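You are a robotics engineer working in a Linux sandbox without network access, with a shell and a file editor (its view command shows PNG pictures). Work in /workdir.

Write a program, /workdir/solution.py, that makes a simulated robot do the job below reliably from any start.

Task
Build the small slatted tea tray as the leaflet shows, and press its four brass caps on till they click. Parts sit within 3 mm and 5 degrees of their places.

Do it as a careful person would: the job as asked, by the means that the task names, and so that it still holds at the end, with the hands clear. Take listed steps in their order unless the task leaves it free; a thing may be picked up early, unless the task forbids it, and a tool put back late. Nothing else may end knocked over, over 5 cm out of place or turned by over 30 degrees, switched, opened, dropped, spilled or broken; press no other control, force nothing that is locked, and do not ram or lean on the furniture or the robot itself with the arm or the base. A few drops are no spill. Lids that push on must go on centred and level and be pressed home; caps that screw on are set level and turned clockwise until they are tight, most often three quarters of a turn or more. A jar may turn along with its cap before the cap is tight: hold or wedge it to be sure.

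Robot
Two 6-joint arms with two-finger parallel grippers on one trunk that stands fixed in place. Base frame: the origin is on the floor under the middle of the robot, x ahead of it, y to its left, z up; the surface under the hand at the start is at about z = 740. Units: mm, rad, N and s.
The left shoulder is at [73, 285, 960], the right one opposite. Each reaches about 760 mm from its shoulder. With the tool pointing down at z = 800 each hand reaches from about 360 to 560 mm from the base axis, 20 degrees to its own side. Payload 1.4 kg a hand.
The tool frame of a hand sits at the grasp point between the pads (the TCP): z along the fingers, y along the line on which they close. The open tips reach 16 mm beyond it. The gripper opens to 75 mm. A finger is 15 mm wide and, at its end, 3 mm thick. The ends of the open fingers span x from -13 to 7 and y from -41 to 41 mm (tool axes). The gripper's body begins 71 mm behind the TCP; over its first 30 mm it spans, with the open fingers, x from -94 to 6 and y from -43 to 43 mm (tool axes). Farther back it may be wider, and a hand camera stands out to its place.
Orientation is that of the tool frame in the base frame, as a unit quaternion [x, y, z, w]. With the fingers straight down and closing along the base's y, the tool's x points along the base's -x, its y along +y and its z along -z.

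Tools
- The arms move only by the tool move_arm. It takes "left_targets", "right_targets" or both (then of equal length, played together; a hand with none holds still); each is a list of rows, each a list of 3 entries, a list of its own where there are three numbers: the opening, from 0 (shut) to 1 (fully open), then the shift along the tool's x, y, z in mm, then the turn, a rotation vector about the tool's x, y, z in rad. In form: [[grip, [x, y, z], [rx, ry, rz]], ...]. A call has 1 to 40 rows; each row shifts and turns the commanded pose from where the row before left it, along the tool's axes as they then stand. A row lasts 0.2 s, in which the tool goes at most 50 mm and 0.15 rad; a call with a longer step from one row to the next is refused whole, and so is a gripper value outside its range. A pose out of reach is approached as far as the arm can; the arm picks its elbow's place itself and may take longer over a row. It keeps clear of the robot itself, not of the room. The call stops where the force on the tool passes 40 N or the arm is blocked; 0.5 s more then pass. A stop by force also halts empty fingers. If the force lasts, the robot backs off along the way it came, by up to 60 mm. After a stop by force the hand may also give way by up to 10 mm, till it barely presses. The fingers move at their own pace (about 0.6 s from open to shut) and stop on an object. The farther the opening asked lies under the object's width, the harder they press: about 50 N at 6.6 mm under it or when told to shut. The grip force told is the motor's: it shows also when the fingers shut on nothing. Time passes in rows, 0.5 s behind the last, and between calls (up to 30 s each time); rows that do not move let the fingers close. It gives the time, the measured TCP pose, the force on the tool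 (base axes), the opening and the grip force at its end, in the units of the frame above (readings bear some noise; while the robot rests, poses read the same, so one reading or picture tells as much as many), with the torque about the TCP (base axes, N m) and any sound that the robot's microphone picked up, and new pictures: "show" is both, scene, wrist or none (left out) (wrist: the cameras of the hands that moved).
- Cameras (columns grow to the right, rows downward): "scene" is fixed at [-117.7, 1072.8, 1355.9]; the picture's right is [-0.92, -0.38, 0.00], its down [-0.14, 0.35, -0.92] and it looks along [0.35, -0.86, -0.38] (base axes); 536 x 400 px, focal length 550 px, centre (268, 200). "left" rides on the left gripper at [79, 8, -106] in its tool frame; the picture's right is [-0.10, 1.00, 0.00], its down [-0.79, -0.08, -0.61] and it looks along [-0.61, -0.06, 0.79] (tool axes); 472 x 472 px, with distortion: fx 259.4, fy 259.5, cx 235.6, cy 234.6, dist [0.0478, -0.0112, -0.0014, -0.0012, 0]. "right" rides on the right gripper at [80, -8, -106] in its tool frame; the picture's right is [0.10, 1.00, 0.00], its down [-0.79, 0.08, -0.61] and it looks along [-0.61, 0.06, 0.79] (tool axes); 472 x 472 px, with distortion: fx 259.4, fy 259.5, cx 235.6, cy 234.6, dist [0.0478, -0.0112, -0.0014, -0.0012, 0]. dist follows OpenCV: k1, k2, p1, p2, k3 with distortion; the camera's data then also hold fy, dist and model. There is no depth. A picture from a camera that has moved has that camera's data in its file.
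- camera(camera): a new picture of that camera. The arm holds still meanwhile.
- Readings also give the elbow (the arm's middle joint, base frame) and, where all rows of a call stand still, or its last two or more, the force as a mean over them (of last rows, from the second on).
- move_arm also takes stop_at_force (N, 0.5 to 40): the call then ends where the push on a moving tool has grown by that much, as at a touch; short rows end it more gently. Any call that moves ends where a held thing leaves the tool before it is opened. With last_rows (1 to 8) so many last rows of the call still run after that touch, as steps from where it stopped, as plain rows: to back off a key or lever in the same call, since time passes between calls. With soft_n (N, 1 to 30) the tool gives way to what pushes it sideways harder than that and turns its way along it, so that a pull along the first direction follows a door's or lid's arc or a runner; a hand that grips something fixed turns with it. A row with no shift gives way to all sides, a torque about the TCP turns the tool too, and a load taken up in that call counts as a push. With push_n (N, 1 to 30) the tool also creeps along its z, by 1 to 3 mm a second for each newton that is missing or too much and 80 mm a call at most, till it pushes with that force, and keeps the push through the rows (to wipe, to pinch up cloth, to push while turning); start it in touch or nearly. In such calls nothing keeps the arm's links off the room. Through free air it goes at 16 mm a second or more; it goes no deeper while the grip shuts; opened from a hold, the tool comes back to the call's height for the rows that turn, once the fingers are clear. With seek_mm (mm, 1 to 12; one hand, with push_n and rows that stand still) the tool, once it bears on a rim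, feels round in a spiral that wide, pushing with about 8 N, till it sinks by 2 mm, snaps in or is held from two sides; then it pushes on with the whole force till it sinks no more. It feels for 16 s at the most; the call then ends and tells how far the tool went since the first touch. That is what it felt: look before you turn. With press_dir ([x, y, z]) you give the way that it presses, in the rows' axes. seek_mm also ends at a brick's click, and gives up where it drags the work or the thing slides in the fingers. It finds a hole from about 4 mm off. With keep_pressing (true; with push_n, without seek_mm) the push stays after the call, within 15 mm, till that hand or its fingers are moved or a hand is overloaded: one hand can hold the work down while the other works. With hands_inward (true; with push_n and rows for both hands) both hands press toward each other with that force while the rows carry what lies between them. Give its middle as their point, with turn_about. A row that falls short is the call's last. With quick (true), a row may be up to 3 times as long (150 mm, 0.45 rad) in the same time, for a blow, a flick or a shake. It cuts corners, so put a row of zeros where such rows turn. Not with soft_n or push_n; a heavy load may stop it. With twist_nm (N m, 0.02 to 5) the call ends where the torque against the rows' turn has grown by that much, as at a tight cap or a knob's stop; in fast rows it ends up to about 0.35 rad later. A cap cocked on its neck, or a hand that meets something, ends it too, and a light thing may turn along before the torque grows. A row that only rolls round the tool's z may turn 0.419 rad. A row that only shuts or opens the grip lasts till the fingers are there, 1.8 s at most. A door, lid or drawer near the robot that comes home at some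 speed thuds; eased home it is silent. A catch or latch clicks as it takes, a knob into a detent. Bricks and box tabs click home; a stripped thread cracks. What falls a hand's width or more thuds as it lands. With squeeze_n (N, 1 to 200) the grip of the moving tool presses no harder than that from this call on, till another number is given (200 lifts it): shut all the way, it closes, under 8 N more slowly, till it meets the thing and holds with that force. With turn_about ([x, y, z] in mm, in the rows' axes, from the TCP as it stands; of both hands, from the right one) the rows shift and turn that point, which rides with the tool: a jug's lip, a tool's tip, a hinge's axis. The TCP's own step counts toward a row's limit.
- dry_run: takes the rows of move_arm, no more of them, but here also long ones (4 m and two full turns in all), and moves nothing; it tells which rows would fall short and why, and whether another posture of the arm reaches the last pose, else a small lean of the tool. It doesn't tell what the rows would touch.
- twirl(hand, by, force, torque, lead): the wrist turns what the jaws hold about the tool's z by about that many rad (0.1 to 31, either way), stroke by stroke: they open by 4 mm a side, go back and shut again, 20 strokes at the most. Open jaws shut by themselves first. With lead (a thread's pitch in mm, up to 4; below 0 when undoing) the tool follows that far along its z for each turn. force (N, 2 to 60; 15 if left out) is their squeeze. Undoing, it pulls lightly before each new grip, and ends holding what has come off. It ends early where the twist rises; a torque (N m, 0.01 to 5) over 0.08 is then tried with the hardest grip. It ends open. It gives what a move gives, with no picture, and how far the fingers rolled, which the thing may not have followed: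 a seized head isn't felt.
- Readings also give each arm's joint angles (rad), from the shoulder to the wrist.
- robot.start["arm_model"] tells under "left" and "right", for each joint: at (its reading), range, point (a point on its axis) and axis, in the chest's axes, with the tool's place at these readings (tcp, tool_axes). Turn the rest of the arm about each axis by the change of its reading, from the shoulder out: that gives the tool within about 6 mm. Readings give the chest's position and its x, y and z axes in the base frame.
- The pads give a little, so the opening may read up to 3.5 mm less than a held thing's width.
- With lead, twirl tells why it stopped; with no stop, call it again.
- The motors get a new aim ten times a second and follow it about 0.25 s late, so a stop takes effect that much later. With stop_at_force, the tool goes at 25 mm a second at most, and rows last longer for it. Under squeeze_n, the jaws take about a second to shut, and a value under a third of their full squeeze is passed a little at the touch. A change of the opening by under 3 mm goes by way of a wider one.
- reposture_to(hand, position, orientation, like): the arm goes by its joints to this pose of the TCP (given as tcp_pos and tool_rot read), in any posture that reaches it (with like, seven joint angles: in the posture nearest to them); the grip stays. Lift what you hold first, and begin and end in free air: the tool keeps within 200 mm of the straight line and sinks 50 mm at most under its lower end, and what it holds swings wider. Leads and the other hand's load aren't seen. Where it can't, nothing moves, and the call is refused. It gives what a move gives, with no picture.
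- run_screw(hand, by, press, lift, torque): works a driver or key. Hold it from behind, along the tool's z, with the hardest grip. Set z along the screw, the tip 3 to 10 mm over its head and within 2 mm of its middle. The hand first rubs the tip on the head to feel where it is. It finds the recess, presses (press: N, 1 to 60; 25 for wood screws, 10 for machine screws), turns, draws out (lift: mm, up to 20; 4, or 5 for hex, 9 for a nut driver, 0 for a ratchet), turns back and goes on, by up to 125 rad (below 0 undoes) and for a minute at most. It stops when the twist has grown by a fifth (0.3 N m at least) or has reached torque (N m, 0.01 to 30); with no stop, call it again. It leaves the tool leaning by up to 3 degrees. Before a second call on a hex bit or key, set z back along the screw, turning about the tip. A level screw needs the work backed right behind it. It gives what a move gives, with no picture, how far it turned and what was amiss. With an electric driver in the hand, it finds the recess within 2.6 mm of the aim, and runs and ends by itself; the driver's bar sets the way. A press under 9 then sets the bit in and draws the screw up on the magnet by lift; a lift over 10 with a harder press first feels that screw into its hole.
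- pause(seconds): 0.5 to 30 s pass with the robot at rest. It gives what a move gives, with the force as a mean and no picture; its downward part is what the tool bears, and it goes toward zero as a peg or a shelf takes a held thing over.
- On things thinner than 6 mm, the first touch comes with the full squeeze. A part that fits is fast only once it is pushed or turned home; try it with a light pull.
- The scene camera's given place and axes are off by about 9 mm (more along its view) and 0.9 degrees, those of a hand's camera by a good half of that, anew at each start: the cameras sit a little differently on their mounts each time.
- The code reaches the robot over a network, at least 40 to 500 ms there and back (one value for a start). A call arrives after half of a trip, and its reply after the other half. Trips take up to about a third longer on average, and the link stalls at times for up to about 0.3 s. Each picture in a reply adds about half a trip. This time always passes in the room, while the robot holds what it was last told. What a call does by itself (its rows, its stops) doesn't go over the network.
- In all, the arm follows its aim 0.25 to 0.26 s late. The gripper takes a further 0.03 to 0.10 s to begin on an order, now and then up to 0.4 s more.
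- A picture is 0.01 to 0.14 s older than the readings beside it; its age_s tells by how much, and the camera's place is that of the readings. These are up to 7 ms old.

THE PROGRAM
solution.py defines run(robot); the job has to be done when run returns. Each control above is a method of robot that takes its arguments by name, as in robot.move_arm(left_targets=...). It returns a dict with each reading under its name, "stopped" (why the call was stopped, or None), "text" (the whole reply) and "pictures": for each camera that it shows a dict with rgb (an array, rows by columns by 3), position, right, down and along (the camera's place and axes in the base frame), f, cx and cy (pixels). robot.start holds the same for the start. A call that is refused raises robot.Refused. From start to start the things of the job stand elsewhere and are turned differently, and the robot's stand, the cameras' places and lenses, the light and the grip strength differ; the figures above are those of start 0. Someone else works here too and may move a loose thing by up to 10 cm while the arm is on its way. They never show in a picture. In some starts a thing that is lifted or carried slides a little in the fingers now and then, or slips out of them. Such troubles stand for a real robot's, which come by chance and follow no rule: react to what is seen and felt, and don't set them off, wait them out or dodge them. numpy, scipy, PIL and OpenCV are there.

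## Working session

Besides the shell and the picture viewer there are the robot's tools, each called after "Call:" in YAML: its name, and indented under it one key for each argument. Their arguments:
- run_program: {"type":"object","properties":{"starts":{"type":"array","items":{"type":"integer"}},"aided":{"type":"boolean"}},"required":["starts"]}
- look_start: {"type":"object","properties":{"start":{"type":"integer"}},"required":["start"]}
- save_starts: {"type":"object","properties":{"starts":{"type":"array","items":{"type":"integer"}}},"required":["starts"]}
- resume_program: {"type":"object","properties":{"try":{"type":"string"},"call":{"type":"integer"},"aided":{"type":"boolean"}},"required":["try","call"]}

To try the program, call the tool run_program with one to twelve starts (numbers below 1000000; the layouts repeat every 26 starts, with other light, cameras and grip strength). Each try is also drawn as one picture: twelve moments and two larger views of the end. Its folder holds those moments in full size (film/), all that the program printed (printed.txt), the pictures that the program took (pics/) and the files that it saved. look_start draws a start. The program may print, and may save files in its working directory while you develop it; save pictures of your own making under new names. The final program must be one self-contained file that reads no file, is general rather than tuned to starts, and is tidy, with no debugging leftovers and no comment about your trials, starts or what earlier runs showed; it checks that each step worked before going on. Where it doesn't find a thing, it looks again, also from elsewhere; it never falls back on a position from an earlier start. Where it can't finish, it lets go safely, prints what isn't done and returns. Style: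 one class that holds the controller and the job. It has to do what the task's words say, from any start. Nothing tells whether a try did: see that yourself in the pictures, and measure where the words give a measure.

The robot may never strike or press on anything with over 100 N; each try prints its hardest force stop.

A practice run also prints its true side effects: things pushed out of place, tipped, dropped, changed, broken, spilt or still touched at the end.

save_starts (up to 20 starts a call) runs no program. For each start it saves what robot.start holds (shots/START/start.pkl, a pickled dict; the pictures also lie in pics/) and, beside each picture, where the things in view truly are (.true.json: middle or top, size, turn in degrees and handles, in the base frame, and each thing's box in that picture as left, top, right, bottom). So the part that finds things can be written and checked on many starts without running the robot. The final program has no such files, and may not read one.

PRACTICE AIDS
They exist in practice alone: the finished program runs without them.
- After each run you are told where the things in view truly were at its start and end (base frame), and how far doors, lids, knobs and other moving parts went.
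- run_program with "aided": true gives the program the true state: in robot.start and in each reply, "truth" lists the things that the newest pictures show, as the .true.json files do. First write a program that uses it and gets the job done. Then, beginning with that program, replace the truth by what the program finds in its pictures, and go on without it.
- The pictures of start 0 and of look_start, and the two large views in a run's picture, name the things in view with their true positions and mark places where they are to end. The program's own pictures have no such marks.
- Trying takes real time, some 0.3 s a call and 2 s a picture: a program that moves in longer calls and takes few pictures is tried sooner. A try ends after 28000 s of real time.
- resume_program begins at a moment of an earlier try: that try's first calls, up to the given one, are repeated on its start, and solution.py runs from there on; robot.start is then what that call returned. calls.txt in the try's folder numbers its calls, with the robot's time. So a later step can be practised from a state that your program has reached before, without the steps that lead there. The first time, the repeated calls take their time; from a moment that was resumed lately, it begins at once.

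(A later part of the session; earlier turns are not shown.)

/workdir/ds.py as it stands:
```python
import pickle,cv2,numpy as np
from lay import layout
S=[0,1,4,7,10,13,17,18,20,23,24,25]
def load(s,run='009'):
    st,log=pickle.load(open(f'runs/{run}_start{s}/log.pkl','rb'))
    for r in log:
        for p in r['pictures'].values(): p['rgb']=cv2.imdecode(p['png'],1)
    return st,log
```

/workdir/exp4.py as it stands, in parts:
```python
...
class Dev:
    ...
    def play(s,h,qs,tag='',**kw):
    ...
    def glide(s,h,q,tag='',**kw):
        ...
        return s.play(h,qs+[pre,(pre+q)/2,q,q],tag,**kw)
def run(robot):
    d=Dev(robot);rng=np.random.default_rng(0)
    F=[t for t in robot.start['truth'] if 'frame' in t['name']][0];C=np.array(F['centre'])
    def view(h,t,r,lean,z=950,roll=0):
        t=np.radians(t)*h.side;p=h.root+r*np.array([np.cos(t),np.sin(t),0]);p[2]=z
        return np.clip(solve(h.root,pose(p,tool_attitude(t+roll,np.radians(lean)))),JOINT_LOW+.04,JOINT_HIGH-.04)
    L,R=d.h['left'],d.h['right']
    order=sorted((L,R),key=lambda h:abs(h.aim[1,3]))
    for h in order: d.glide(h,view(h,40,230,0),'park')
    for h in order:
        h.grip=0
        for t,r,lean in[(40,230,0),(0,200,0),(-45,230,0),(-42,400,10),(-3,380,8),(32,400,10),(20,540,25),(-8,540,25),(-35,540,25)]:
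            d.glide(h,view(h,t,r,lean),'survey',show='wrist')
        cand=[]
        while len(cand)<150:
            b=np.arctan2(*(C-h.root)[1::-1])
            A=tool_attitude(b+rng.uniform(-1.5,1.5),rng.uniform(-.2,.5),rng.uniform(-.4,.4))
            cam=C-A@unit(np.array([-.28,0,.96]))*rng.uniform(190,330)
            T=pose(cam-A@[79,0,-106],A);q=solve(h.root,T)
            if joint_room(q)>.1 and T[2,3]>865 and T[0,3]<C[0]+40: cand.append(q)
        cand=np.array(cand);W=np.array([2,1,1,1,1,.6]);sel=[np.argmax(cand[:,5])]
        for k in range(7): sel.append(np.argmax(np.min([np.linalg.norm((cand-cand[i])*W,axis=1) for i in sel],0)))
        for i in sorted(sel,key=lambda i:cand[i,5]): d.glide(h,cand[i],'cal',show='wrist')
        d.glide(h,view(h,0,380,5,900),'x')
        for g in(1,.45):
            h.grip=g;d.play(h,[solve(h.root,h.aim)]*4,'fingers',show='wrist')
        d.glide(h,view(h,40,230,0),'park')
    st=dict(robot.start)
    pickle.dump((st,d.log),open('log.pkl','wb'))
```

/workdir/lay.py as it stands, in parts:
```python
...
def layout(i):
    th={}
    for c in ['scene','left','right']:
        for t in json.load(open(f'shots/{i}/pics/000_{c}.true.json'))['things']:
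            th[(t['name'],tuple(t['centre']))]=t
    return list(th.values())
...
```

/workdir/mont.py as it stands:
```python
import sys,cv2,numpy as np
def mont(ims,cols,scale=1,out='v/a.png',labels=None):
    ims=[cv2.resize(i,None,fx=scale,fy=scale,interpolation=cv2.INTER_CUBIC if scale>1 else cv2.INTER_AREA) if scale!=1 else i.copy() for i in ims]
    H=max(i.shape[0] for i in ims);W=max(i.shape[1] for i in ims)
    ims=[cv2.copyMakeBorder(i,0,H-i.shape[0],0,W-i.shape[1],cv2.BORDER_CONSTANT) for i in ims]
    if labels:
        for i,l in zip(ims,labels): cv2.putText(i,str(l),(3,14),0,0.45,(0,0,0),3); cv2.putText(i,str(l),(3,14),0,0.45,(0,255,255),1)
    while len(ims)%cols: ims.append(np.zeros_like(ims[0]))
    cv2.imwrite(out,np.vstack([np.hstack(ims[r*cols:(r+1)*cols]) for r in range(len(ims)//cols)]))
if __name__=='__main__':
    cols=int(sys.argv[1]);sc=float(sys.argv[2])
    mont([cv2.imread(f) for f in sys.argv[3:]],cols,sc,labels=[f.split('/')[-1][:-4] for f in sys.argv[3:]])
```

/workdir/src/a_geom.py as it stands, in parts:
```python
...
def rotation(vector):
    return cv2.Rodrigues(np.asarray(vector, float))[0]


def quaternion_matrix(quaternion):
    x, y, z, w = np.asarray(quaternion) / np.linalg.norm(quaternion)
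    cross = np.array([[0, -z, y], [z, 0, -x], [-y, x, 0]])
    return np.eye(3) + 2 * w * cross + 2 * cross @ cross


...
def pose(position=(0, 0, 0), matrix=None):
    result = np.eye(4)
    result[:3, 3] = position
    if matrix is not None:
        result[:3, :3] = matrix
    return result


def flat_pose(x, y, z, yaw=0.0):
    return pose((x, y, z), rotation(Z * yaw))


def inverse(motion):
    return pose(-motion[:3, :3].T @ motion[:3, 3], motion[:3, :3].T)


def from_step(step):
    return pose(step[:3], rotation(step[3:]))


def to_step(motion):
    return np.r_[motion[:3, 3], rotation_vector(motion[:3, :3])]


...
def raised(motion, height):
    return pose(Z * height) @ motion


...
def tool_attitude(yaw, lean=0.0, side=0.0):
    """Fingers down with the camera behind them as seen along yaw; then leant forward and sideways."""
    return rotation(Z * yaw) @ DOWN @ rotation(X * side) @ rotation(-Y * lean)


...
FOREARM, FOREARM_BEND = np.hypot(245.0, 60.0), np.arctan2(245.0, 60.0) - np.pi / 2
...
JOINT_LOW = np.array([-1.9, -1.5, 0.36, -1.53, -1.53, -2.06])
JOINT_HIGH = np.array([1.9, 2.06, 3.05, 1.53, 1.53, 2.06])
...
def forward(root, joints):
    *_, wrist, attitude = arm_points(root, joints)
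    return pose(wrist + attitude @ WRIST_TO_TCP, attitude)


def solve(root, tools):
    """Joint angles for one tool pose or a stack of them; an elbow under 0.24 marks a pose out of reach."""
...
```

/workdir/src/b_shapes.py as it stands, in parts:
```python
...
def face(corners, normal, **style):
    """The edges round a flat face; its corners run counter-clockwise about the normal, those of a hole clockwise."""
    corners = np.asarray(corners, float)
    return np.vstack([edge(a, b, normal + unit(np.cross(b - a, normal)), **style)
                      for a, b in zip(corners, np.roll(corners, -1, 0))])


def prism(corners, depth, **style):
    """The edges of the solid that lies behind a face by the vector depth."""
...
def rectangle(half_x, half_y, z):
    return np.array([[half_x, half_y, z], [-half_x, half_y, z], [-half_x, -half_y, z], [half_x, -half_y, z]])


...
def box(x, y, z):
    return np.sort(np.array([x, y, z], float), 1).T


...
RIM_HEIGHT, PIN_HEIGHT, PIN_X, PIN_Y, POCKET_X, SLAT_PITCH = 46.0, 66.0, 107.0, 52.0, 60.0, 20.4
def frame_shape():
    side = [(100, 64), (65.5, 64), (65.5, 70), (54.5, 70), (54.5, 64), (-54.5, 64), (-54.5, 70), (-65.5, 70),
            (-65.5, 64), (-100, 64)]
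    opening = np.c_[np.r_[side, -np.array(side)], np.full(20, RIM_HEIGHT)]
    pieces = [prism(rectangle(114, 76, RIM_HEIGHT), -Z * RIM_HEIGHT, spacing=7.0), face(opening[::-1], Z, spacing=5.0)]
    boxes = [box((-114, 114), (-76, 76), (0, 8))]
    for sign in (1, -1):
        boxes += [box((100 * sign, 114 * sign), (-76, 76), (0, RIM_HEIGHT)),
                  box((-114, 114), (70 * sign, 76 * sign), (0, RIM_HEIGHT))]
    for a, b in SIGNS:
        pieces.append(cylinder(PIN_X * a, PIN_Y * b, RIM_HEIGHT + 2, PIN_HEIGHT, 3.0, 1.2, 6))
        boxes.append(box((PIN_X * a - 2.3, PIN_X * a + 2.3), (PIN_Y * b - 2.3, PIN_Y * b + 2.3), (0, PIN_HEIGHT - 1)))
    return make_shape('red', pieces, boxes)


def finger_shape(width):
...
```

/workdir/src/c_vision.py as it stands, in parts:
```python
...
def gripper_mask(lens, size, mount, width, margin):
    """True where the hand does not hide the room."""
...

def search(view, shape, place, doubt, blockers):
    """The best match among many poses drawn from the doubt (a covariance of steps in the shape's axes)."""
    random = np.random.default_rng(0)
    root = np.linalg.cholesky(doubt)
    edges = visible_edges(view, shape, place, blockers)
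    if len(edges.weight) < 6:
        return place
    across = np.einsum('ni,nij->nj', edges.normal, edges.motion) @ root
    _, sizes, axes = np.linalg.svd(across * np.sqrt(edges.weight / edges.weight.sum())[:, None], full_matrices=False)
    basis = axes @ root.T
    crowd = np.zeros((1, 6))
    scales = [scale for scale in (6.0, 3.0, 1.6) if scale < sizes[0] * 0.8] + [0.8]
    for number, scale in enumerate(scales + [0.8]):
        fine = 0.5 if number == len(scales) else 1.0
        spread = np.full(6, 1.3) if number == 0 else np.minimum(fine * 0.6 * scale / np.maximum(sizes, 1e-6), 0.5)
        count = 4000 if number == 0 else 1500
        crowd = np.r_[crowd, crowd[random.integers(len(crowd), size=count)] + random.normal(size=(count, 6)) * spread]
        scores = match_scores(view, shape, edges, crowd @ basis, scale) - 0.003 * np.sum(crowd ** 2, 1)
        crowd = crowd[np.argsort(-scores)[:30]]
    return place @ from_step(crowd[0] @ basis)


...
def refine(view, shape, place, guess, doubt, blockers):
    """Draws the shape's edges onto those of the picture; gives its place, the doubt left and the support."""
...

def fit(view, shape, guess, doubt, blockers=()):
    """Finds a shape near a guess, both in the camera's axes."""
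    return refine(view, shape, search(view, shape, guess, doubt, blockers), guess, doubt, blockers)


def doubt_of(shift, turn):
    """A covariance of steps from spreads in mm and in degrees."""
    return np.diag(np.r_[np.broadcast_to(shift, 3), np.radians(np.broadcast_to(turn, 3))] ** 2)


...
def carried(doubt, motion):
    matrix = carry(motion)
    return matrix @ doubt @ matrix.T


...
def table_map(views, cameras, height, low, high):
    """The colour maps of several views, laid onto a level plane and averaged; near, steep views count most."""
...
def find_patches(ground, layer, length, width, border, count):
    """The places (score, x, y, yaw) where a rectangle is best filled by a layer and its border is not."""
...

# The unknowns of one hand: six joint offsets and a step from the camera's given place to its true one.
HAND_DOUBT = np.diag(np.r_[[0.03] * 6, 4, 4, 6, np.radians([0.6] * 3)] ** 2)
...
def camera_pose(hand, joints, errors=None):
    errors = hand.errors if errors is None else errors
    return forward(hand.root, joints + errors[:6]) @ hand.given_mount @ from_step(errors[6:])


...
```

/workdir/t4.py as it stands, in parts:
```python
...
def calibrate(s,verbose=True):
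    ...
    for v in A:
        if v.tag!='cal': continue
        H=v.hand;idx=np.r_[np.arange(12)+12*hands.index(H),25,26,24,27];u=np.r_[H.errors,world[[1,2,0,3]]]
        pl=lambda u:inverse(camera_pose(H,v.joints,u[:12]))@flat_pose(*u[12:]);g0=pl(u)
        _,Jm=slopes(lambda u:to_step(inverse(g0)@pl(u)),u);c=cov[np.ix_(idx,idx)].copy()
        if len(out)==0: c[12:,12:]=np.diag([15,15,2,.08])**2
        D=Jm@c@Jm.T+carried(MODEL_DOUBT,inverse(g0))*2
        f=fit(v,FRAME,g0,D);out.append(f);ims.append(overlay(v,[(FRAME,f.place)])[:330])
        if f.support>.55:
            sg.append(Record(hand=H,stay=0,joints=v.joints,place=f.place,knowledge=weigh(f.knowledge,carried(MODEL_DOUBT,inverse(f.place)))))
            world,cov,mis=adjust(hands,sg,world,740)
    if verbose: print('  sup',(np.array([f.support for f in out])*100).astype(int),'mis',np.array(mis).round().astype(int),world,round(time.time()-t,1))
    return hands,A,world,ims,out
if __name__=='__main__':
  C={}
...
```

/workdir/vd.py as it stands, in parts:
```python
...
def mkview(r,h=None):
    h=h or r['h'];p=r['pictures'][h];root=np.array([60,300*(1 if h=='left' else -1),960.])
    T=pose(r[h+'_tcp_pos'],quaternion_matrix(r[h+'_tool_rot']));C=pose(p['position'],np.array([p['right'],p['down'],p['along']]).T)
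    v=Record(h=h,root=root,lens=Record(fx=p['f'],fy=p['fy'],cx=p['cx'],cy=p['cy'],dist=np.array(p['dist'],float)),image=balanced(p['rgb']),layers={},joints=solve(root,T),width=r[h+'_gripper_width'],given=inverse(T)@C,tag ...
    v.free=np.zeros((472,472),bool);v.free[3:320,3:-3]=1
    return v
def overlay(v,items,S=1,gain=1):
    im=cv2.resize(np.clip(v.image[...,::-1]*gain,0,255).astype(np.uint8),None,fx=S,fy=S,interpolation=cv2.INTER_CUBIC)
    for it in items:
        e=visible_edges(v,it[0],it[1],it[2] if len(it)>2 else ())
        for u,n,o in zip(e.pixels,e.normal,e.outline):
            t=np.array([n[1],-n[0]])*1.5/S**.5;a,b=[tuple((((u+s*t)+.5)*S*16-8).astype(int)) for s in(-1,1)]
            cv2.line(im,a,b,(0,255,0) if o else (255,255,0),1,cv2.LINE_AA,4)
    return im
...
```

View /workdir/v/a.png

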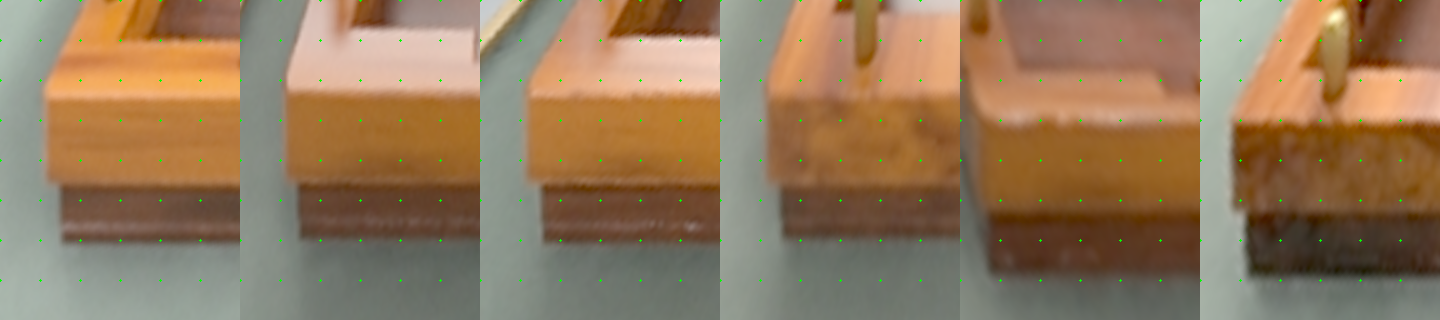

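```bash
cd /workdir && python3 - <<'E'
import re
s=open('src/b_shapes.py').read()
s=s.replace("""    pieces = [prism(rectangle(114, 76, RIM_HEIGHT), -Z * RIM_HEIGHT, spacing=7.0), face(opening[::-1], Z, spacing=5.0)]
    boxes = [box((-114, 114), (-76, 76), (0, 8))]
""","""    pieces = [prism(rectangle(114, 76, RIM_HEIGHT), -Z * 22, spacing=7.0), face(opening[::-1], Z),
              face(rectangle(112, 74, 6)[::-1], -Z, spacing=10.0)]
    boxes = [box((-111.5, 111.5), (-73.5, 73.5), (6.5, 24))]
""").replace("(-76, 76), (0, RIM_HEIGHT))","(-76, 76), (24, RIM_HEIGHT))").replace("76 * sign), (0, RIM_HEIGHT))","76 * sign), (24, RIM_HEIGHT))").replace("(0, PIN_HEIGHT - 1)","(24, PIN_HEIGHT - 1)")
open('src/b_shapes.py','w').write(s)
s=open('src/c_vision.py').read()
s=s.replace('''    """Finds a shape near a guess, both in the camera's axes."""
    return refine(view, shape, search(view, shape, guess, doubt, blockers), guess, doubt, blockers)
''','''    """Finds a shape near a guess, both in the camera's axes; a poor match is searched for again."""
    best, start = None, guess
    for attempt in range(4):
        place = search(view, shape, start, doubt * (1, 0.3, 2, 0.3)[attempt], blockers, attempt)
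        found = refine(view, shape, place, guess, doubt, blockers)
        if best is None or found.support > best.support:
            best = found
        if best.support > enough:
            break
        start = guess if attempt == 1 else found.place
    return best
''').replace("def fit(view, shape, guess, doubt, blockers=()):","def fit(view, shape, guess, doubt, blockers=(), enough=0.85):").replace("def search(view, shape, place, doubt, blockers):","def search(view, shape, place, doubt, blockers, seed):").replace("default_rng(0)","default_rng(seed)")
open('src/c_vision.py','w').write(s)
E
sed -i 's/if f.support>.55:/if f.support>.75:/' t4.py; python3 t4.py | grep sup
```

```text
  sup [ 94  97  94  93  95  85  91  93  94  97  92  83  94  93 100  89] mis [ 1  1  2  1 15  3  2  1  6  3  1  2  3  3  2  2  3  1  2  0] [ 741.76  432.44 -102.04    1.67] 2.5
  sup [ 95  96  97  93  94  93  90  88  94  96  93  91  92 100  94  92] mis [1 1 1 1 2 1 2 1 2 7 1 1 6 0 0 1 2 1 2 3] [739.55 579.44   0.21   1.32] 2.7
  sup [95 80 94 95 95 82 91 78 90 80 80 97 92 96 96 96] mis [1 2 1 1 4 1 1 4 3 3 1 1 1 2 1 2 4 1 1 1] [740.39 552.2  -42.71   2.91] 2.6
  sup [93 98 98 94 96 94 95 91 94 92 87 92 80 92 97 94] mis [0 0 1 1 1 1 0 2 2 2 1 1 6 4 1 3 2 3 2 9] [740.14 422.39   6.55   1.49] 2.2
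  sup [94 91 98 96 91 92 95 95 90 93 95 93 96 98 96 92] mis [0 1 1 1 5 0 3 6 2 3 3 1 1 1 1 3 1 3 1 1] [740.27 441.17 -25.56   1.48] 2.1
  sup [97 96 94 94 84 96 96 87 87 99 94 95 62 93 89 94] mis [0 1 0 0 2 4 3 3 3 1 3 1 1 2 1 1 1 1 1] [740.62 433.31  54.48   0.08] 2.4
  sup [92 87 96 93 94 94 94 92 91 94 95 91 95 96 90 88] mis [ 1  1  3  2  2  1  1  2  1  4  1  1  6  5  6 73  3  2  3  3] [740.67 589.89  12.66   1.54] 2.1
  sup [95 93 92 23 94 95 20 93 97 95 89 96 93 99 93 96] mis [ 1  4  1  1  1  3 11  3  3 11  1  3  2  1  1  2  1  0] [740.35 540.71 -36.15   1.58] 2.1
  sup [93 92 95 83 92 96 91 95 96 95 90 92 97 96 91 93] mis [3 1 0 1 2 3 4 3 4 3 1 1 1 0 1 2 2 2 0 1] [740.31 501.58  64.64   1.36] 2.2
  sup [92 96 91 97 92 95 93 95 97 86 95 95 94 90 97 92] mis [0 1 0 1 1 1 1 3 1 1 1 1 1 1 1 3 3 1 4 2] [740.86 525.84 -38.27   1.51] 2.1
  sup [93 99 94 95 93 91 47 95 92 93 95 91 91 84 98 94] mis [2 1 1 1 3 2 2 2 5 3 0 1 0 1 1 2 0 1 0] [740.54 510.43 -55.86   1.6 ] 2.3
  sup [95 94 94 89 95 78 89 95 94 85 96 97 99 96 87 91] mis [ 1  1  1  2  3  3  2  2 11  2  3  3  1  4  4  1  1  2  3  1] [ 740.63  431.2  -141.18    1.59] 2.5
```

```bash
cd /workdir && cat > t5.py <<'E'
exec(open('t4.py').read().split("if __name__")[0].replace("return hands,A,world,ims,out","return hands,A,world,ims,out,sg,cov"))
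from scipy.optimize import least_squares
bad=[];D={}
for s in S:
    hands,A,world,ims,out,sg,cov=calibrate(s,False)
    bad+=[i for i,f in zip(ims,out) if f.support<.7]
    F=[t for t in layout(s) if 'frame' in t['name']][0];tr=flat_pose(F['centre'][0],F['centre'][1],740,np.radians(F['yaw'])%np.pi)
    D[s]=([(h.root,h.given_mount) for h in hands],[(hands.index(x.hand),x.stay,getattr(x,'joints',None),x.place,x.knowledge) for x in sg],tr)
    print(s,np.sqrt(np.diag(cov))[24:28],hands[0].errors[:6]*1e3,hands[1].errors[:6]*1e3)
    for H in hands:
        def res(u):
            R=[u/np.sqrt(np.diag(HAND_DOUBT))]
            for x in sg:
                if x.hand is not H: continue
                o=to_step(inverse(H.given_mount@from_step(u[6:])@x.place)) if x.stay is None else to_step(inverse(camera_pose(H,x.joints,u)@x.place)@tr)
                w,Vv=np.linalg.eigh((x.knowledge+x.knowledge.T)/2);R.append(np.sqrt(np.abs(w))*(Vv.T@o))
            return np.concatenate(R)
        r=least_squares(res,H.errors,x_scale=np.sqrt(np.diag(HAND_DOUBT)));print('    true frame:',round(2*r.cost),r.x[:6]*1e3,r.x[6:9],r.x[9:]*57)
pickle.dump(D,open('sg.pkl','wb'))
mont(bad,4,.8)
E
python3 t5.py | cut -c1-150 | tail -21
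```

```text
13 [1.24 0.72 0.92 0.  ] [14.95  1.6   7.01 24.59 11.05 20.49] [ 18.54   3.21  -0.64  -9.39 -23.97 -20.37]
    true frame: 80 [  6.38  21.03 -20.54  30.48  10.4   14.24] [ 2.28 -0.38 -5.69] [-0.01  0.23 -0.  ]
    true frame: 25 [  5.99  -4.41  14.37 -14.46 -24.49 -22.98] [ 4.96 -1.15  2.49] [-0.15  0.51  0.45]
17 [1.51 0.88 1.24 0.  ] [-13.87  10.36  -9.31  32.74  18.45 -19.07] [-10.07  19.99 -21.83  58.43  -2.69  56.38]
    true frame: 61 [ -4.77  30.2  -39.92  39.15  18.23 -19.52] [-3.63  6.67 -0.93] [-0.11  0.1   0.05]
    true frame: 177 [-15.41  51.65 -75.26  73.01   0.92  66.46] [-0.15  3.2   0.28] [-0.37  0.17  0.02]
18 [1.45 0.83 1.19 0.  ] [ 10.11  18.4  -18.89  62.09  12.82  74.1 ] [-7.51 10.98 -6.73 32.14 19.34 24.35]
    true frame: 95 [ 13.84  45.09 -62.68  75.26  11.02  65.28] [-2.17  0.82 -0.65] [ 0.38 -0.07 -0.08]
    true frame: 53 [-16.24  26.48 -30.37  36.09  19.92  28.33] [-2.78  0.92 -2.68] [ 0.47 -0.03 -0.02]
20 [1.41 0.86 1.14 0.  ] [ 43.92  14.14  -2.59  74.11 -18.23 -29.08] [ 29.2    6.57  -5.53 -20.27   7.35  29.65]
    true frame: 259 [ 22.78  63.49 -81.29  97.13 -19.83 -36.92] [ 4.47  7.01 -8.43] [ 0.5  -0.11 -0.09]
    true frame: 49 [  0.86 -10.77  23.7  -28.53   7.3   27.32] [-3.54  0.46 -0.33] [-0.46 -0.26  0.18]
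23 [1.38 0.84 1.2  0.  ] [-17.29   0.41   2.34  -0.15 -22.94 -66.3 ] [-25.95  10.41  -3.69  60.66 -16.52 -16.53]
    true frame: 24 [  1.95   1.95   2.98  -2.78 -20.98 -59.65] [-2.18  2.68 -6.94] [-0.02  0.33  0.56]
    true frame: 177 [-19.09  51.73 -70.57  79.03 -13.92   1.18] [-2.16  2.33  1.25] [0.45 0.01 0.29]
24 [1.34 0.82 1.13 0.  ] [-21.95  15.17 -21.41 -68.31 -23.69  13.36] [-30.08   4.36  -5.14  -8.63 -23.98  37.49]
    true frame: 629 [ -17.37  -57.92  101.07 -104.67  -16.29   41.2 ] [-1.07  1.69 -0.  ] [-0.34  0.25  0.  ]
    true frame: 26 [ 10.88  -3.58   9.78 -14.05 -24.12  35.58] [-2.18  3.4  12.53] [0.12 0.56 0.11]
25 [1.34 0.68 1.03 0.  ] [ 47.37  10.69  10.7   59.18 -36.58  96.21] [ 26.4   -1.96  -1.76 -42.   -32.26 -21.36]
    true frame: 89 [ 30.79  17.25   1.7   60.78 -38.7   82.82] [-1.72  1.44 -0.24] [-0.07  0.23  0.06]
    true frame: 212 [ 14.76 -30.74  43.71 -55.49 -32.36 -41.05] [3.85 4.38 5.07] [-0.16 -0.    0.24]
```

View /workdir/v/a.png

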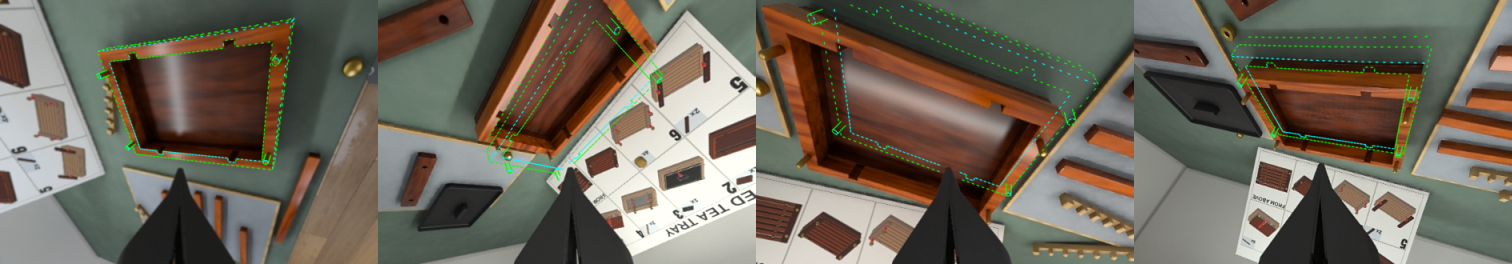

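```bash
cd /workdir && cat > t6.py <<'E'
exec(open('vd.py').read())
for s in (18,24):
    st,log=load(s);k=0
    for i,r in enumerate(log):
        if r['tag']!='cal': continue
        h=r['h'];sg=1 if h=='left' else -1
        j=np.array(r[h+'_joint angles'])[[0,1,3,4,5,6]]*[-sg,1,1,1,sg,sg]-[0,0,0,0,sg*np.pi/2,0]
        if np.abs(r['q']-r['cmd']).max()>.04: print(s,h,r['q'],((j-r['q'])*1e3).round(),((r['q']-r['cmd'])*1e3).round(),round(r['time_s']-log[i-1]['time_s'],1),r['pictures'][h].get('age_s'),r['text'][:200])
from scipy.optimize import least_squares
D=pickle.load(open('sg.pkl','rb'))
def tryit(name,extra,sd):
    C=[];XS=[]
    for s,(H,sg,tr) in D.items():
        for hi,(root,gm) in enumerate(H):
            S_=np.r_[[.05]*6,4,4,6,np.radians([.6]*3),.3,.3,.005,sd]
            Ls=[]
            for a,stay,q,pl,K in sg:
                if a!=hi: continue
                w,Vv=np.linalg.eigh((K+K.T)/2);Ls.append((stay,q,pl,np.sqrt(np.abs(w))[:,None]*Vv.T))
            def res(u):
                R=[u/S_];T=tr@flat_pose(u[12],u[13],0,u[14])
                for stay,q,pl,L in Ls:
                    M=gm@from_step(u[6:12])@pl
                    R.append(L@(to_step(inverse(M)) if stay is None else to_step(inverse(extra(root,q+u[:6],u[15:])@M)@T)))
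                return np.concatenate(R)
            r=least_squares(res,np.zeros(len(S_)),x_scale=S_,method='lm');C.append(2*r.cost);XS.append(r.x)
    XS=np.array(XS);print(name,np.round(np.percentile(C,[25,50,75,100])),'sd q',(XS[:,:6].std(0)*1e3).round(),'extra',XS[:,15:].mean(0).round(3),XS[:,15:].std(0).round(3));return XS
tryit('none',lambda root,q,e:forward(root,q),[])
X_=tryit('base xyz',lambda root,q,e:forward(root+e,q),[10]*3);print(X_[:10,15:].T)
tryit('base 6',lambda root,q,e:pose(root+e[:3],rotation([e[3],e[4],0]))@forward(root*0,q),[10]*3+[.02]*2)
tryit('gain',lambda root,q,e:forward(root,q+e*(q-[0,.6,1.2,.9,0,0])),[.02]*6)
tryit('tool',lambda root,q,e:forward(root,q)@pose(e),[10]*3)
E
python3 t6.py | cut -c1-330
```

```text
none [ 33.  62. 110. 521.] sd q [14. 26. 39. 49. 22. 38.] extra [] []
base xyz [ 17.  22.  29. 105.] sd q [ 9.  6. 11. 42. 22. 39.] extra [ 2.19 -0.54 -1.19] [8.55 2.42 2.1 ]
[[  7.19   8.59   0.11   3.07   9.84   1.92  -0.76   5.11   7.94 -10.68]
 [ -3.33  -0.92   3.15   2.02  -0.94  -2.76  -2.23   0.14  -1.97  -0.07]
 [ -5.25  -2.42   1.88   0.26  -3.75   1.74   0.55  -1.4   -3.45   0.94]]
base 6 [13. 15. 21. 98.] sd q [ 8.  7. 11. 42. 23. 39.] extra [ 2.9  -0.48 -1.29  0.   -0.  ] [8.68 2.45 2.1  0.01 0.  ]
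gain [ 22.  38.  57. 276.] sd q [10. 33. 51. 54. 22. 38.] extra [-0.01  0.01  0.01  0.   -0.    0.  ] [0.01 0.01 0.02 0.01 0.01 0.  ]
tool [ 29.  58.  95. 489.] sd q [14. 23. 39. 51. 22. 38.] extra [ 0.07 -0.08  1.15] [0.69 0.47 1.96]
```

```bash
cd /workdir && cat > t7.py <<'E'
exec(open('t6.py').read().split("tryit('none'")[0].replace("[.05]*6","[.02,.02,.02,.06,.06,.06]"))
X_=tryit('base 6',lambda root,q,e:pose(root+e[:3],rotation([e[3],e[4],0]))@forward(root*0,q),[20]*3+[.01]*2)
np.set_printoptions(precision=1)
print(np.c_[X_[:,:6]*1e3,X_[:,15:18],X_[:,18:]*1e3])
A=X_[:,:6]
for k in range(3):
    c,r,*_=np.linalg.lstsq(A,X_[:,15+k],rcond=None);print(c,(r/18)**.5)
E
python3 t7.py | cut -c1-330
```

```text
base 6 [ 13.  14.  20. 101.] sd q [ 8.  5.  9. 43. 22. 39.] extra [ 3.18 -0.45 -1.54  0.   -0.  ] [9.03 2.67 2.28 0.01 0.  ]
[[  9.    1.6  -8.5  70.9  -6.9   7.8   8.9  -2.1  -5.6  11.9  -3.3]
 [ -2.    7.9  -3.7  40.9   7.  -12.4   9.3  -2.4  -2.6  -5.9  -8.5]
 [  9.7   2.5  11.4  -4.7 -47.4  21.9   1.3   4.7   1.6   7.7  -5. ]
 [ -3.8   5.7   3.1  18.2  -4.   -3.1   4.1   0.9  -0.9  -5.1  -6.4]
 [ 12.6  11.  -15.8  87.1 -19.1  30.5  10.9  -0.4  -4.6  -0.2  -1.3]
 [ -7.7  -0.5   8.7  -3.5  32.2  29.8   2.7  -4.    1.4  -5.7   0.8]
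 [ -2.9   2.6   4.3  -1.7  12.8   1.1  -0.5  -1.4   0.8   5.   -3.7]
 [  6.7   1.6   6.   24.1 -30.2 -47.7   6.4  -1.2  -1.8  -7.   -8.8]
 [-14.7  -0.4  -0.6  36.3  27.9 -27.2   8.5  -1.   -3.2  10.3  -4.3]
 [-10.    4.4  -2.5 -39.3  14.9  -0.1 -10.1  -0.7   0.9  -5.1  -2.7]
 [ -0.1   0.9   3.7  28.7   3.6  22.3   6.9  -0.3  -1.7   7.3  -4.7]
 [  2.9   0.2   0.8  -9.7 -19.5 -21.5  -2.3  -0.8  -0.5  -5.2  -1.9]
 [ -1.7   4.1 -10.4  39.   11.3 -19.5   5.   -3.7  -3.3   6.8  -2.6]
 [ -6.6  19.8 -26.3  64.2   7.7  57.7   9.5  -0.7  -2.4  -7.3  -6.8]
 [  0.6   8.1 -19.5  68.5   8.1  81.8  10.5   2.5  -3.2   7.3   0.3]
 [-10.3   2.1  -8.1  36.2  23.6  22.1   6.2  -0.7  -1.6  -7.5   3.4]
 [ 12.4  13.3  -7.8  85.2 -27.3 -28.5  15.5  -1.6  -4.4   6.2  -9.4]
 [ -2.6   6.8  -3.5 -24.1  13.7  29.1  -4.8  -2.3   1.   -6.2  -2.9]
 [  9.4  -1.9   2.7  -2.9 -28.5 -65.7  -1.7  -2.5   0.4   7.7   0.7]
 [  1.5   0.8  -8.5  73.9 -10.1 -19.2  15.9  -3.3  -5.7  -6.8  -2.6]
 [ 13.9   8.1 -20.7 -65.5 -30.5  17.2 -23.9   0.7  -2.1   8.2  -2.6]
 [  7.6   3.5  -2.3 -12.5 -20.   37.4  -2.8  -0.3   0.8  -5.1  -0.7]
 [  4.1  10.2  -1.6  67.8 -43.8 110.1  11.8   8.6  -2.5   9.   -5.8]
 [  1.7   4.2   6.  -52.1 -29.6 -29.  -11.    1.    2.2  -1.9  -4.8]]
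[-138.2  -12.   275.6  220.3    4.5   -1.1] [1.7]
[-223.6 -176.4   -9.8   -2.6 -130.9   50. ] [1.5]
[  4.8  46.9 131.5 -41.4  17.2  13.8] [1.2]
```

```bash
cd /workdir && cat > t7.py <<'E'
exec(open('t6.py').read().split("tryit('none'")[0].replace("[.05]*6","[.01,.01,.01,.05,.03,.05]").replace("extra(root,q+u[:6],u[15:])","extra(root,q,u[:6],u[15:])"))
def m1(root,q,o,e):
    T=forward(root,q+o);T[:3,3]=forward(root,q+o*[1,1,1,0,0,0])[:3,3];return T
def m2(root,q,o,e):
    q0=np.array([0,.3,1.5,np.pi-1.8,0,0]);d=forward(root,q0+o*[0,0,0,1,1,1])[:3,3]-forward(root,q0)[:3,3]
    return forward(root-d+(e[:3] if len(e) else 0),q+o)
def m3(root,q,o,e):
    T=m2(root,q,o,e[:3]);return pose(root)@pose(matrix=rotation([e[3],e[4],0]))@pose(-root)@T
def m4(root,q,o,e):
    sw=q[1]+q[2]+FOREARM_BEND
    return m2(root,q,o+np.array([0,e[3]*(np.sin(q[1])+np.sin(sw)-1.6),e[4]*(np.sin(sw)-.9),e[5]*np.sin(np.pi-q[1:4].sum()),e[6]*q[4],0]),e[:3])
tryit('about tcp',m1,[])
tryit('ref',m2,[])
tryit('ref+base',m2,[3]*3)
X_=tryit('ref+base6',m3,[3]*3+[.01]*2);print(X_[::2,18].mean()*1e3,X_[1::2,18].mean()*1e3)
tryit('ref+base+sag',m4,[3]*3+[.02]*4)
E
python3 t7.py | cut -c1-330
```

```text
about tcp [ 47.  82. 131. 316.] sd q [12.  5. 16. 31. 21. 36.] extra [] []
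ref [ 21.  26.  41. 132.] sd q [ 3.  4.  6. 41. 21. 39.] extra [] []
ref+base [ 19.  22.  33. 115.] sd q [ 5.  3.  5. 42. 22. 39.] extra [-1.42 -0.89 -0.13] [1.7  1.54 0.67]
ref+base6 [ 14.  17.  24. 108.] sd q [ 4.  3.  5. 42. 22. 39.] extra [-0.94 -0.93 -0.13  0.   -0.  ] [1.64 1.41 0.61 0.01 0.  ]
7.928010544149671 -6.27605829066767
ref+base+sag [ 17.  20.  31. 105.] sd q [ 4.  3.  5. 42. 22. 39.] extra [-1.42 -0.89 -0.99  0.01 -0.    0.01 -0.  ] [1.7  1.47 0.73 0.   0.01 0.   0.  ]
```

```bash
cd /workdir && python3 - <<'E'
s=open('src/c_vision.py').read()
s=s[:s.index("# The unknowns of one hand")]+'''# The errors of one hand: six joint offsets, a step from the camera's given place to its true one, and a shift
# and a tilt of the arm's root. Offsets in the wrist are taken to turn the tool at rest without shifting it.
HAND_SPREAD = np.r_[0.008, 0.008, 0.008, 0.05, 0.03, 0.05, 4, 4, 6, np.radians([0.6] * 3), 2.5, 2.5, 2, 0.007, 0.005]
WRIST_SHIFT = np.array([[-240.0, 0, 0], [0, 166.0, -44.0], [44.0, 0, 0]])
UNKNOWNS = len(HAND_SPREAD)
MODEL_DOUBT = doubt_of(0.8, 0.2)


def true_root(hand, errors):
    return pose(hand.root + errors[12:15] - WRIST_SHIFT @ errors[3:6], rotation((*errors[15:17], 0)))


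def tool_pose(hand, joints, errors=None):
    errors = hand.errors if errors is None else errors
    return true_root(hand, errors) @ forward(np.zeros(3), joints + errors[:6])


def joints_for(hand, tools):
    return solve(np.zeros(3), inverse(true_root(hand, hand.errors)) @ tools) - hand.errors[:6]


def mount_pose(hand, errors=None):
    return hand.given_mount @ from_step((hand.errors if errors is None else errors)[6:12])


def camera_pose(hand, joints, errors=None):
    return tool_pose(hand, joints, errors) @ mount_pose(hand, errors)


def slopes(function, values):
    """A function's value and its derivatives."""
    value = function(values)
    return value, np.stack([(function(values + 1e-5 * step) - value) / 1e-5 for step in np.eye(len(values))], 1)


def weigh(knowledge, doubt):
    """What is left of a fit's knowledge when a further doubt is added."""
    return knowledge @ np.linalg.inv(np.eye(6) + doubt @ knowledge)


def expected_place(sighting, unknowns):
    """Where the camera should see the tool or the frame, given its hand's errors and the frame's x, y, z, yaw."""
    if sighting.stay is None:
        return inverse(mount_pose(sighting.hand, unknowns))
    return inverse(camera_pose(sighting.hand, sighting.joints, unknowns)) @ flat_pose(*unknowns[UNKNOWNS:])


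def unknowns_of(sighting):
    """Which of all unknowns (each hand's errors, the table's height, x, y, yaw of each stay) a sighting tells of."""
    own = np.arange(UNKNOWNS) + UNKNOWNS * sighting.hand.number
    if sighting.stay is None:
        return own
    first = 2 * UNKNOWNS + 1 + 3 * sighting.stay
    return np.r_[own, first, first + 1, 2 * UNKNOWNS, first + 2]


def adjust(sightings, values, middle, spread):
    """Fits all unknowns to sightings of the fingers and of the frame; gives them and their covariance."""
    for round_ in range(3):
        normal, pull = np.diag(spread ** -2.0), (middle - values) / spread ** 2
        for sighting in sightings:
            index, back = unknowns_of(sighting), inverse(sighting.place)
            off, matrix = slopes(lambda unknowns: to_step(back @ expected_place(sighting, unknowns)), values[index])
            sighting.misfit = off @ sighting.knowledge @ off
            weighted = matrix.T @ sighting.knowledge / (1 + (sighting.misfit / 30 if round_ else 0))
            normal[np.ix_(index, index)] += weighted @ matrix
            pull[index] -= weighted @ off
        values = values + np.linalg.solve(normal, pull)
    return values, np.linalg.inv(normal)
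'''
open('src/c_vision.py','w').write(s)
E
cat > t4.py <<'E'
exec(open('vd.py').read())
import time,sys
def calibrate(s,verbose=True):
    st,log=load(s);hands=[];sg=[];V={}
    mid=np.r_[np.zeros(2*UNKNOWNS),740];spr=np.r_[HAND_SPREAD,HAND_SPREAD,1.5];val=mid.copy()
    def upd():
        nonlocal val,cov
        val,cov=adjust(sg,val,mid,spr)
        for H in hands: H.errors=val[H.number*UNKNOWNS:][:UNKNOWNS]
    for n,h in enumerate(('left','right')):
        V[h]=[mkview(r) for r in log if r['h']==h and r['pictures']]
        H=Record(name=h,number=n,root=V[h][0].root,errors=np.zeros(UNKNOWNS),given_mount=V[h][0].given);hands.append(H)
        for v in V[h]:
            v.hand=H
            if v.tag=='fingers':
                g=inverse(H.given_mount);f=fit(v,finger_shape(v.width),g,carried(np.diag(HAND_SPREAD[6:12]**2),H.given_mount))
                sg.append(Record(hand=H,stay=None,place=f.place,knowledge=weigh(f.knowledge,doubt_of(.4,.3))))
    cov=None;upd()
    A=V['left']+V['right']
    for v in A: v.free=gripper_mask(v.lens,(472,472),mount_pose(v.hand),v.width,3)
    sv=[v for v in A if v.tag=='survey'];t=time.time()
    g=table_map(sv,[camera_pose(v.hand,v.joints) for v in sv],770,(200,-400),(800,400))
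    P=find_patches(g,g.layers['red'],228,152,30,3);F=[t for t in layout(s) if 'frame' in t['name']][0]
    mid=np.r_[mid,P[0][1:]];val=np.r_[val,P[0][1:]];spr=np.r_[spr,25,25,.1];upd();out=[];ims=[]
    for v in A:
        if v.tag!='cal': continue
        x=Record(hand=v.hand,stay=0,joints=v.joints);idx=unknowns_of(x);g0=expected_place(x,val[idx])
        _,Jm=slopes(lambda u:to_step(inverse(g0)@expected_place(x,u)),val[idx])
        D=Jm@cov[np.ix_(idx,idx)]@Jm.T+carried(MODEL_DOUBT,inverse(g0))*2
        f=fit(v,FRAME,g0,D);out.append(f);ims.append(overlay(v,[(FRAME,f.place)])[:330])
        if f.support>.75:
            x.place=f.place;x.knowledge=weigh(f.knowledge,carried(MODEL_DOUBT,inverse(f.place)));sg.append(x);upd()
    if verbose: print(s,'sup',(np.array([f.support for f in out])*100).astype(int),'mis',np.array([x.misfit for x in sg]).round().astype(int),val[-4:]-[740,*F['centre'][:2],np.radians(F['yaw'])%np.pi],round(time.time()-t,1))
    return hands,A,val,ims,out
if __name__=='__main__':
  C={};bad=[]
  for s in [int(a) for a in sys.argv[1:]] or S:
    hands,A,val,ims,out=calibrate(s);C[s]=(hands,val)
    bad+=[i for i,f in zip(ims,out) if f.support<.75]
  if bad: mont(bad,4,.8)
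  if len(sys.argv)==1: pickle.dump(C,open('cal009.pkl','wb'))
E
python3 t4.py
```

```text
0 sup [94 97 95 93 95 86 91 94 94 97 92 87 93 93 99 91] mis [1 1 1 1 7 1 2 1 4 2 1 1 1 2 1 1 1 0 1 0] [ 0.49  2.67 -0.36 -0.01] 3.1
1 sup [ 95  96  97  94  94  93  90  88  94  96  93  90  92 100  94  92] mis [1 1 1 1 1 1 2 1 1 3 2 1 2 0 0 0 1 1 3 2] [-0.08 -0.81  1.48 -0.  ] 3.1
4 sup [95 79 94 95 95 82 91 78 89 80 84 97 91 95 95 96] mis [1 1 1 1 5 1 1 4 2 4 1 1 1 2 1 1 5 0 1 1] [-0.2   1.43 -1.69 -0.01] 3.2
7 sup [93 98 98 94 96 93 95 91 94 93 87 91 80 92 97 94] mis [0 0 1 1 1 0 0 1 1 1 1 1 2 1 1 0 1 3 1 3] [ 0.22  0.76  1.12 -0.  ] 2.7
10 sup [94 91 98 96 90 91 95 95 90 93 95 93 96 98 96 92] mis [0 1 1 1 2 1 1 3 1 2 1 0 1 0 1 2 1 1 0 1] [ 0.45  0.72 -0.55  0.01] 2.5
13 sup [ 97  96  94  94  84  96  96  85  87 100  94  95  63  93  89  93] mis [1 1 0 0 0 2 1 1 2 1 1 0 1 1 1 1 0 1 1] [ 0.29  0.42  1.52 -0.  ] 2.5
17 sup [92 87 96 93 94 94 94 92 90 94 94 90 95 96 90 87] mis [ 1  1  3  2  2  1  1  1  1  2  0  0  3  3  7 81  1  0  3  3] [0.43 3.61 2.3  0.  ] 2.7
18 sup [95 94 91 27 94 94 19 94 97 95 89 97 93 99 94 96] mis [ 1  4  1  1  1  4 14  2  2  9  0  3  1  0  2  1  0  0] [-0.01  2.07 -0.13  0.  ] 2.5
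20 sup [93 92 95 83 92 96 91 95 96 95 90 91 97 95 92 93] mis [2 1 0 1 1 4 2 2 3 1 0 1 1 0 0 1 2 1 0 1] [ 0.17  1.08  0.07 -0.01] 2.7
23 sup [92 96 92 97 92 95 93 95 97 95 95 94 93 90 97 92] mis [0 1 0 1 1 0 1 2 1 1 1 1 0 1 1 1 3 1 3 1] [ 0.26  0.57  2.4  -0.01] 2.7
24 sup [91 99 94 95 94 91 47 96 93 93 95 92 92 84 98 94] mis [1 1 1 1 3 2 1 2 2 3 1 1 1 0 1 1 0 1 0] [ 0.58  2.06  0.49 -0.01] 2.4
25 sup [95 94 94 89 94 78 89 94 94 86 96 96 99 96 88 91] mis [0 1 1 1 1 0 1 2 2 1 1 1 1 2 2 1 1 2 1 1] [ 0.18  0.48  1.35 -0.01] 2.5
```

```bash
cd /workdir && cat > t5.py <<'E'
exec(open('t4.py').read().split("if __name__")[0])
C=pickle.load(open('cal009.pkl','rb'))
for s,ks in((18,range(8)),(24,[5,6,7]),(17,[10,11,12]),(13,[12])):
    hands,val=C[s];st,log=load(s);R=[(i,r) for i,r in enumerate(log) if r['tag']=='cal'];R.sort(key=lambda r:r[1]['h'])
    for k in ks:
        i,r=R[k];v=mkview(r);H=hands[r['h']=='right'];v.free=gripper_mask(v.lens,(472,472),mount_pose(H),v.width,3)
        Fp=flat_pose(val[-3],val[-2],val[-4],val[-1]);g=inverse(camera_pose(H,v.joints))@Fp
        f=fit(v,FRAME,g,doubt_of(25,6));T=Fp@inverse(f.place)@inverse(mount_pose(H));dq=joints_for(H,T)-v.joints
        h=r['h'];sg=1 if h=='left' else -1
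        j=np.array(r[h+'_joint angles'])[[0,1,3,4,5,6]]*[-sg,1,1,1,sg,sg]-[0,0,0,0,sg*np.pi/2,0]
        print(s,k,round(f.support,2),v.joints,'dq',(dq*1e3).round(),'lag',((r['q']-r['cmd'])*1e3).round(),((j-r['q'])*1e3).round().max(),round(r['time_s']-log[i-1]['time_s'],1),r[h+'_contact_force'])
print(r['pictures'][h].keys())
E
python3 t5.py
```

```text
18 0 0.95 [-0.43  0.64  1.29  0.81 -0.46 -1.53] dq [-2.  1. -1. -1.  2.  2.] lag [-7. -7.  0. 10. -7. -8.] 0.0 4.0 [-0.7, 0.1, 0.7]
18 1 0.94 [-0.46  0.96  0.64  1.29 -0.4  -1.47] dq [ -2. -10.  25. -15.   2.   1.] lag [ -7. -18.  36. -11. -11.  -4.] 1.0 1.9 [-6.7, 3.1, -3.2]
18 2 0.92 [-0.69  1.17  0.46  1.14  0.04 -0.58] dq [  2. -46.  95. -48.  -1.  -4.] lag [ -5.   5. -14.  12. -14.  -8.] 2.0 2.7 [0.9, -1.4, 0.3]
18 3 0.97 [-0.83  0.54  1.36  0.74  0.32 -0.17] dq [  6.  -5. -54.  -9.  -5. -10.] lag [ -8.   7. -25.   6.  -9.  -8.] 2.0 2.3 [3.9, -5.2, 2.2]
18 4 0.95 [-0.4   0.71  1.08  0.94 -0.35  0.19] dq [ -2.   4. -13.   8.   4.   3.] lag [-6. -8.  1. 11. -8. -8.] 3.0 2.9 [-7.0, 2.3, -1.3]
18 5 0.95 [-0.58  0.51  1.53  0.52  0.02  0.83] dq [ 1. -3.  4. -3. -0. -4.] lag [-9. -9.  0.  6. -8. -2.] 1.0 2.4 [-1.1, 0.6, 0.7]
18 6 0.93 [-0.53  1.1   0.48  1.18 -0.02  0.85] dq [  0.   6. 125.  -2.  -2.  -2.] lag [ -7. -20.  -7. -19.  -6. -10.] 2.0 1.9 [-8.5, 5.2, -1.5]
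18 7 0.95 [-0.69  0.89  0.95  0.97  0.34  1.53] dq [  2.  12. -29.  18.  -2.  -1.] lag [ -6.   7. -30.  12. -11.  -9.] 3.0 2.5 [4.7, -4.0, 1.2]
24 5 0.92 [-0.46  0.97  0.61  1.31 -0.29  0.5 ] dq [ -2. -10.  19.  -8.   2.   2.] lag [ -3.   1. -24.  17.  -9.  -4.] 9.0 3.1 [-0.3, 1.1, 1.1]
24 6 0.94 [-0.63  0.25  1.81  0.49 -0.    0.66] dq [ 1. -5. 62. -8. -0. -4.] lag [ -4. -10.  20. -13. -10.  -4.] 2.0 2.4 [-4.8, 5.2, -1.8]
24 7 0.95 [-0.79  0.66  1.28  0.89  0.39  1.53] dq [ 1.  1. -4.  2. -2. -1.] lag [ -4. -14.   9.   4. -13.  -7.] 2.0 2.9 [-2.6, 2.7, -0.1]
17 10 0.95 [ 0.44  1.01  0.5   1.23  0.06 -0.85] dq [  2. -21.  42. -18.  -2.  -1.] lag [ -5.  -9.  -7.   8. -12.  -5.] 7.0 2.3 [-2.4, -1.2, -0.8]
17 11 0.91 [ 0.54  0.72  1.08  0.82 -0.11 -0.7 ] dq [ -1.   2. -24.   3.   1.   2.] lag [ -2.   2. -19.   1.  -7.  -9.] 3.0 2.0 [4.3, 1.3, 2.0]
17 12 0.95 [ 0.33  0.65  1.2   0.79  0.31 -0.18] dq [ 1.  0. -3.  2.  0. -2.] lag [ -2. -11.  14.  -6. -10.  -5.] 0.0 2.1 [-5.6, -1.8, -1.1]
13 12 0.77 [ 0.98  0.55  1.32  0.96 -0.31  0.48] dq [  25.  114. -213.  171.  -38.  -12.] lag [ -4. -16.   5.   1. -11.  -8.] 3.0 3.5 [0.4, -1.2, 0.2]
dict_keys(['position', 'right', 'down', 'along', 'f', 'cx', 'cy', 'fy', 'dist', 'model', 'age_s', 'png', 'rgb'])
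```

```bash
cd /workdir && python3 - <<'E'
s=open('exp4.py').read();s=s[:s.index('def run(')]
open('devbase.py','w').write(s)
E
cat > exp5.py <<'E'
np.set_printoptions(precision=1,suppress=True,linewidth=170)
def run(robot):
    d=Dev(robot);L,R=d.h['left'],d.h['right']
    def view(h,t,r,lean,z=950,roll=0):
        t=np.radians(t)*h.side;p=h.root+r*np.array([np.cos(t),np.sin(t),0]);p[2]=z
        return np.clip(solve(h.root,pose(p,tool_attitude(t+roll,np.radians(lean)))),JOINT_LOW+.04,JOINT_HIGH-.04)
    def rd(r,h): return solve(h.root,pose(r[h.name+'_tcp_pos'],quaternion_matrix(r[h.name+'_tool_rot'])))
    d.glide(R,view(R,40,230,0));L.grip=0
    a=np.array([-0.58,0.51,1.53,0.52,0.02,0.83]);b=np.array([-0.53,1.1,0.48,1.18,-0.02,0.85])
    def poll(tag,r,q,n=10):
        t0=r['time_s'];o=[(0,*((rd(r,L)-q)[1:4]*1e3))]
        for i in range(n):
            r=robot.camera(camera='left')
            if 'left_tcp_pos' not in r: print(r.keys());r=robot.pause(seconds=.5)
            o.append((r['time_s']-t0,*((rd(r,L)-q)[1:4]*1e3)))
        print(tag);print(np.array(o).T)
    d.glide(L,a);poll('fast',d.glide(L,b),b)
    poll('fast back',d.glide(L,a),a)
    sm=lambda a,b,n:[a+(b-a)*(.5-.5*np.cos(np.pi*k/n)) for k in range(1,n+1)]
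    poll('smooth8',d.play(L,sm(a,b,8)),b,6);poll('smooth14',d.play(L,sm(b,a,14)),a,6)
    r=robot.dry_run(left_targets=[[0,[0,0,50],[0,0,0]],[0,[-400,0,0],[0,0,0]]]);print({k:v for k,v in r.items() if k!='pictures'})
    d.glide(L,view(L,30,230,0))
    # stiffness on the bare table
    R.grip=0;q=solve(R.root,pose((470,-560,800),tool_attitude(-.5)));d.glide(R,q+[0,-.2,0,.2,0,0]);T0=forward(R.root,q)
    for z in list(range(790,715,-5))+[725,735,745,755,770,790]:
        r=d.play(R,[solve(R.root,raised(T0,z-800))]*2);print(z,np.array(r['right_tcp_pos'])-[470,-560,0],r['right_contact_force'],(r['q']-r['cmd'])*1e3)
    r=d.play(R,[solve(R.root,raised(T0,z-800)) for z in range(780,700,-5)],stop_at_force=10);print(r['text'][:400])
    for k in range(4):
        r=robot.move_arm(right_targets=[[0,[0,0,-10*(k>0)],[0,0,0]]]);print(r['right_tcp_pos'],r['right_contact_force'])
    r=robot.reposture_to(hand='right',position=[470,-560,800],orientation=[0.2474,0.9689,0,0]);print(r['text'][:600])
E
cat src/a_geom.py devbase.py exp5.py > solution.py
```

```text
(no output)
```

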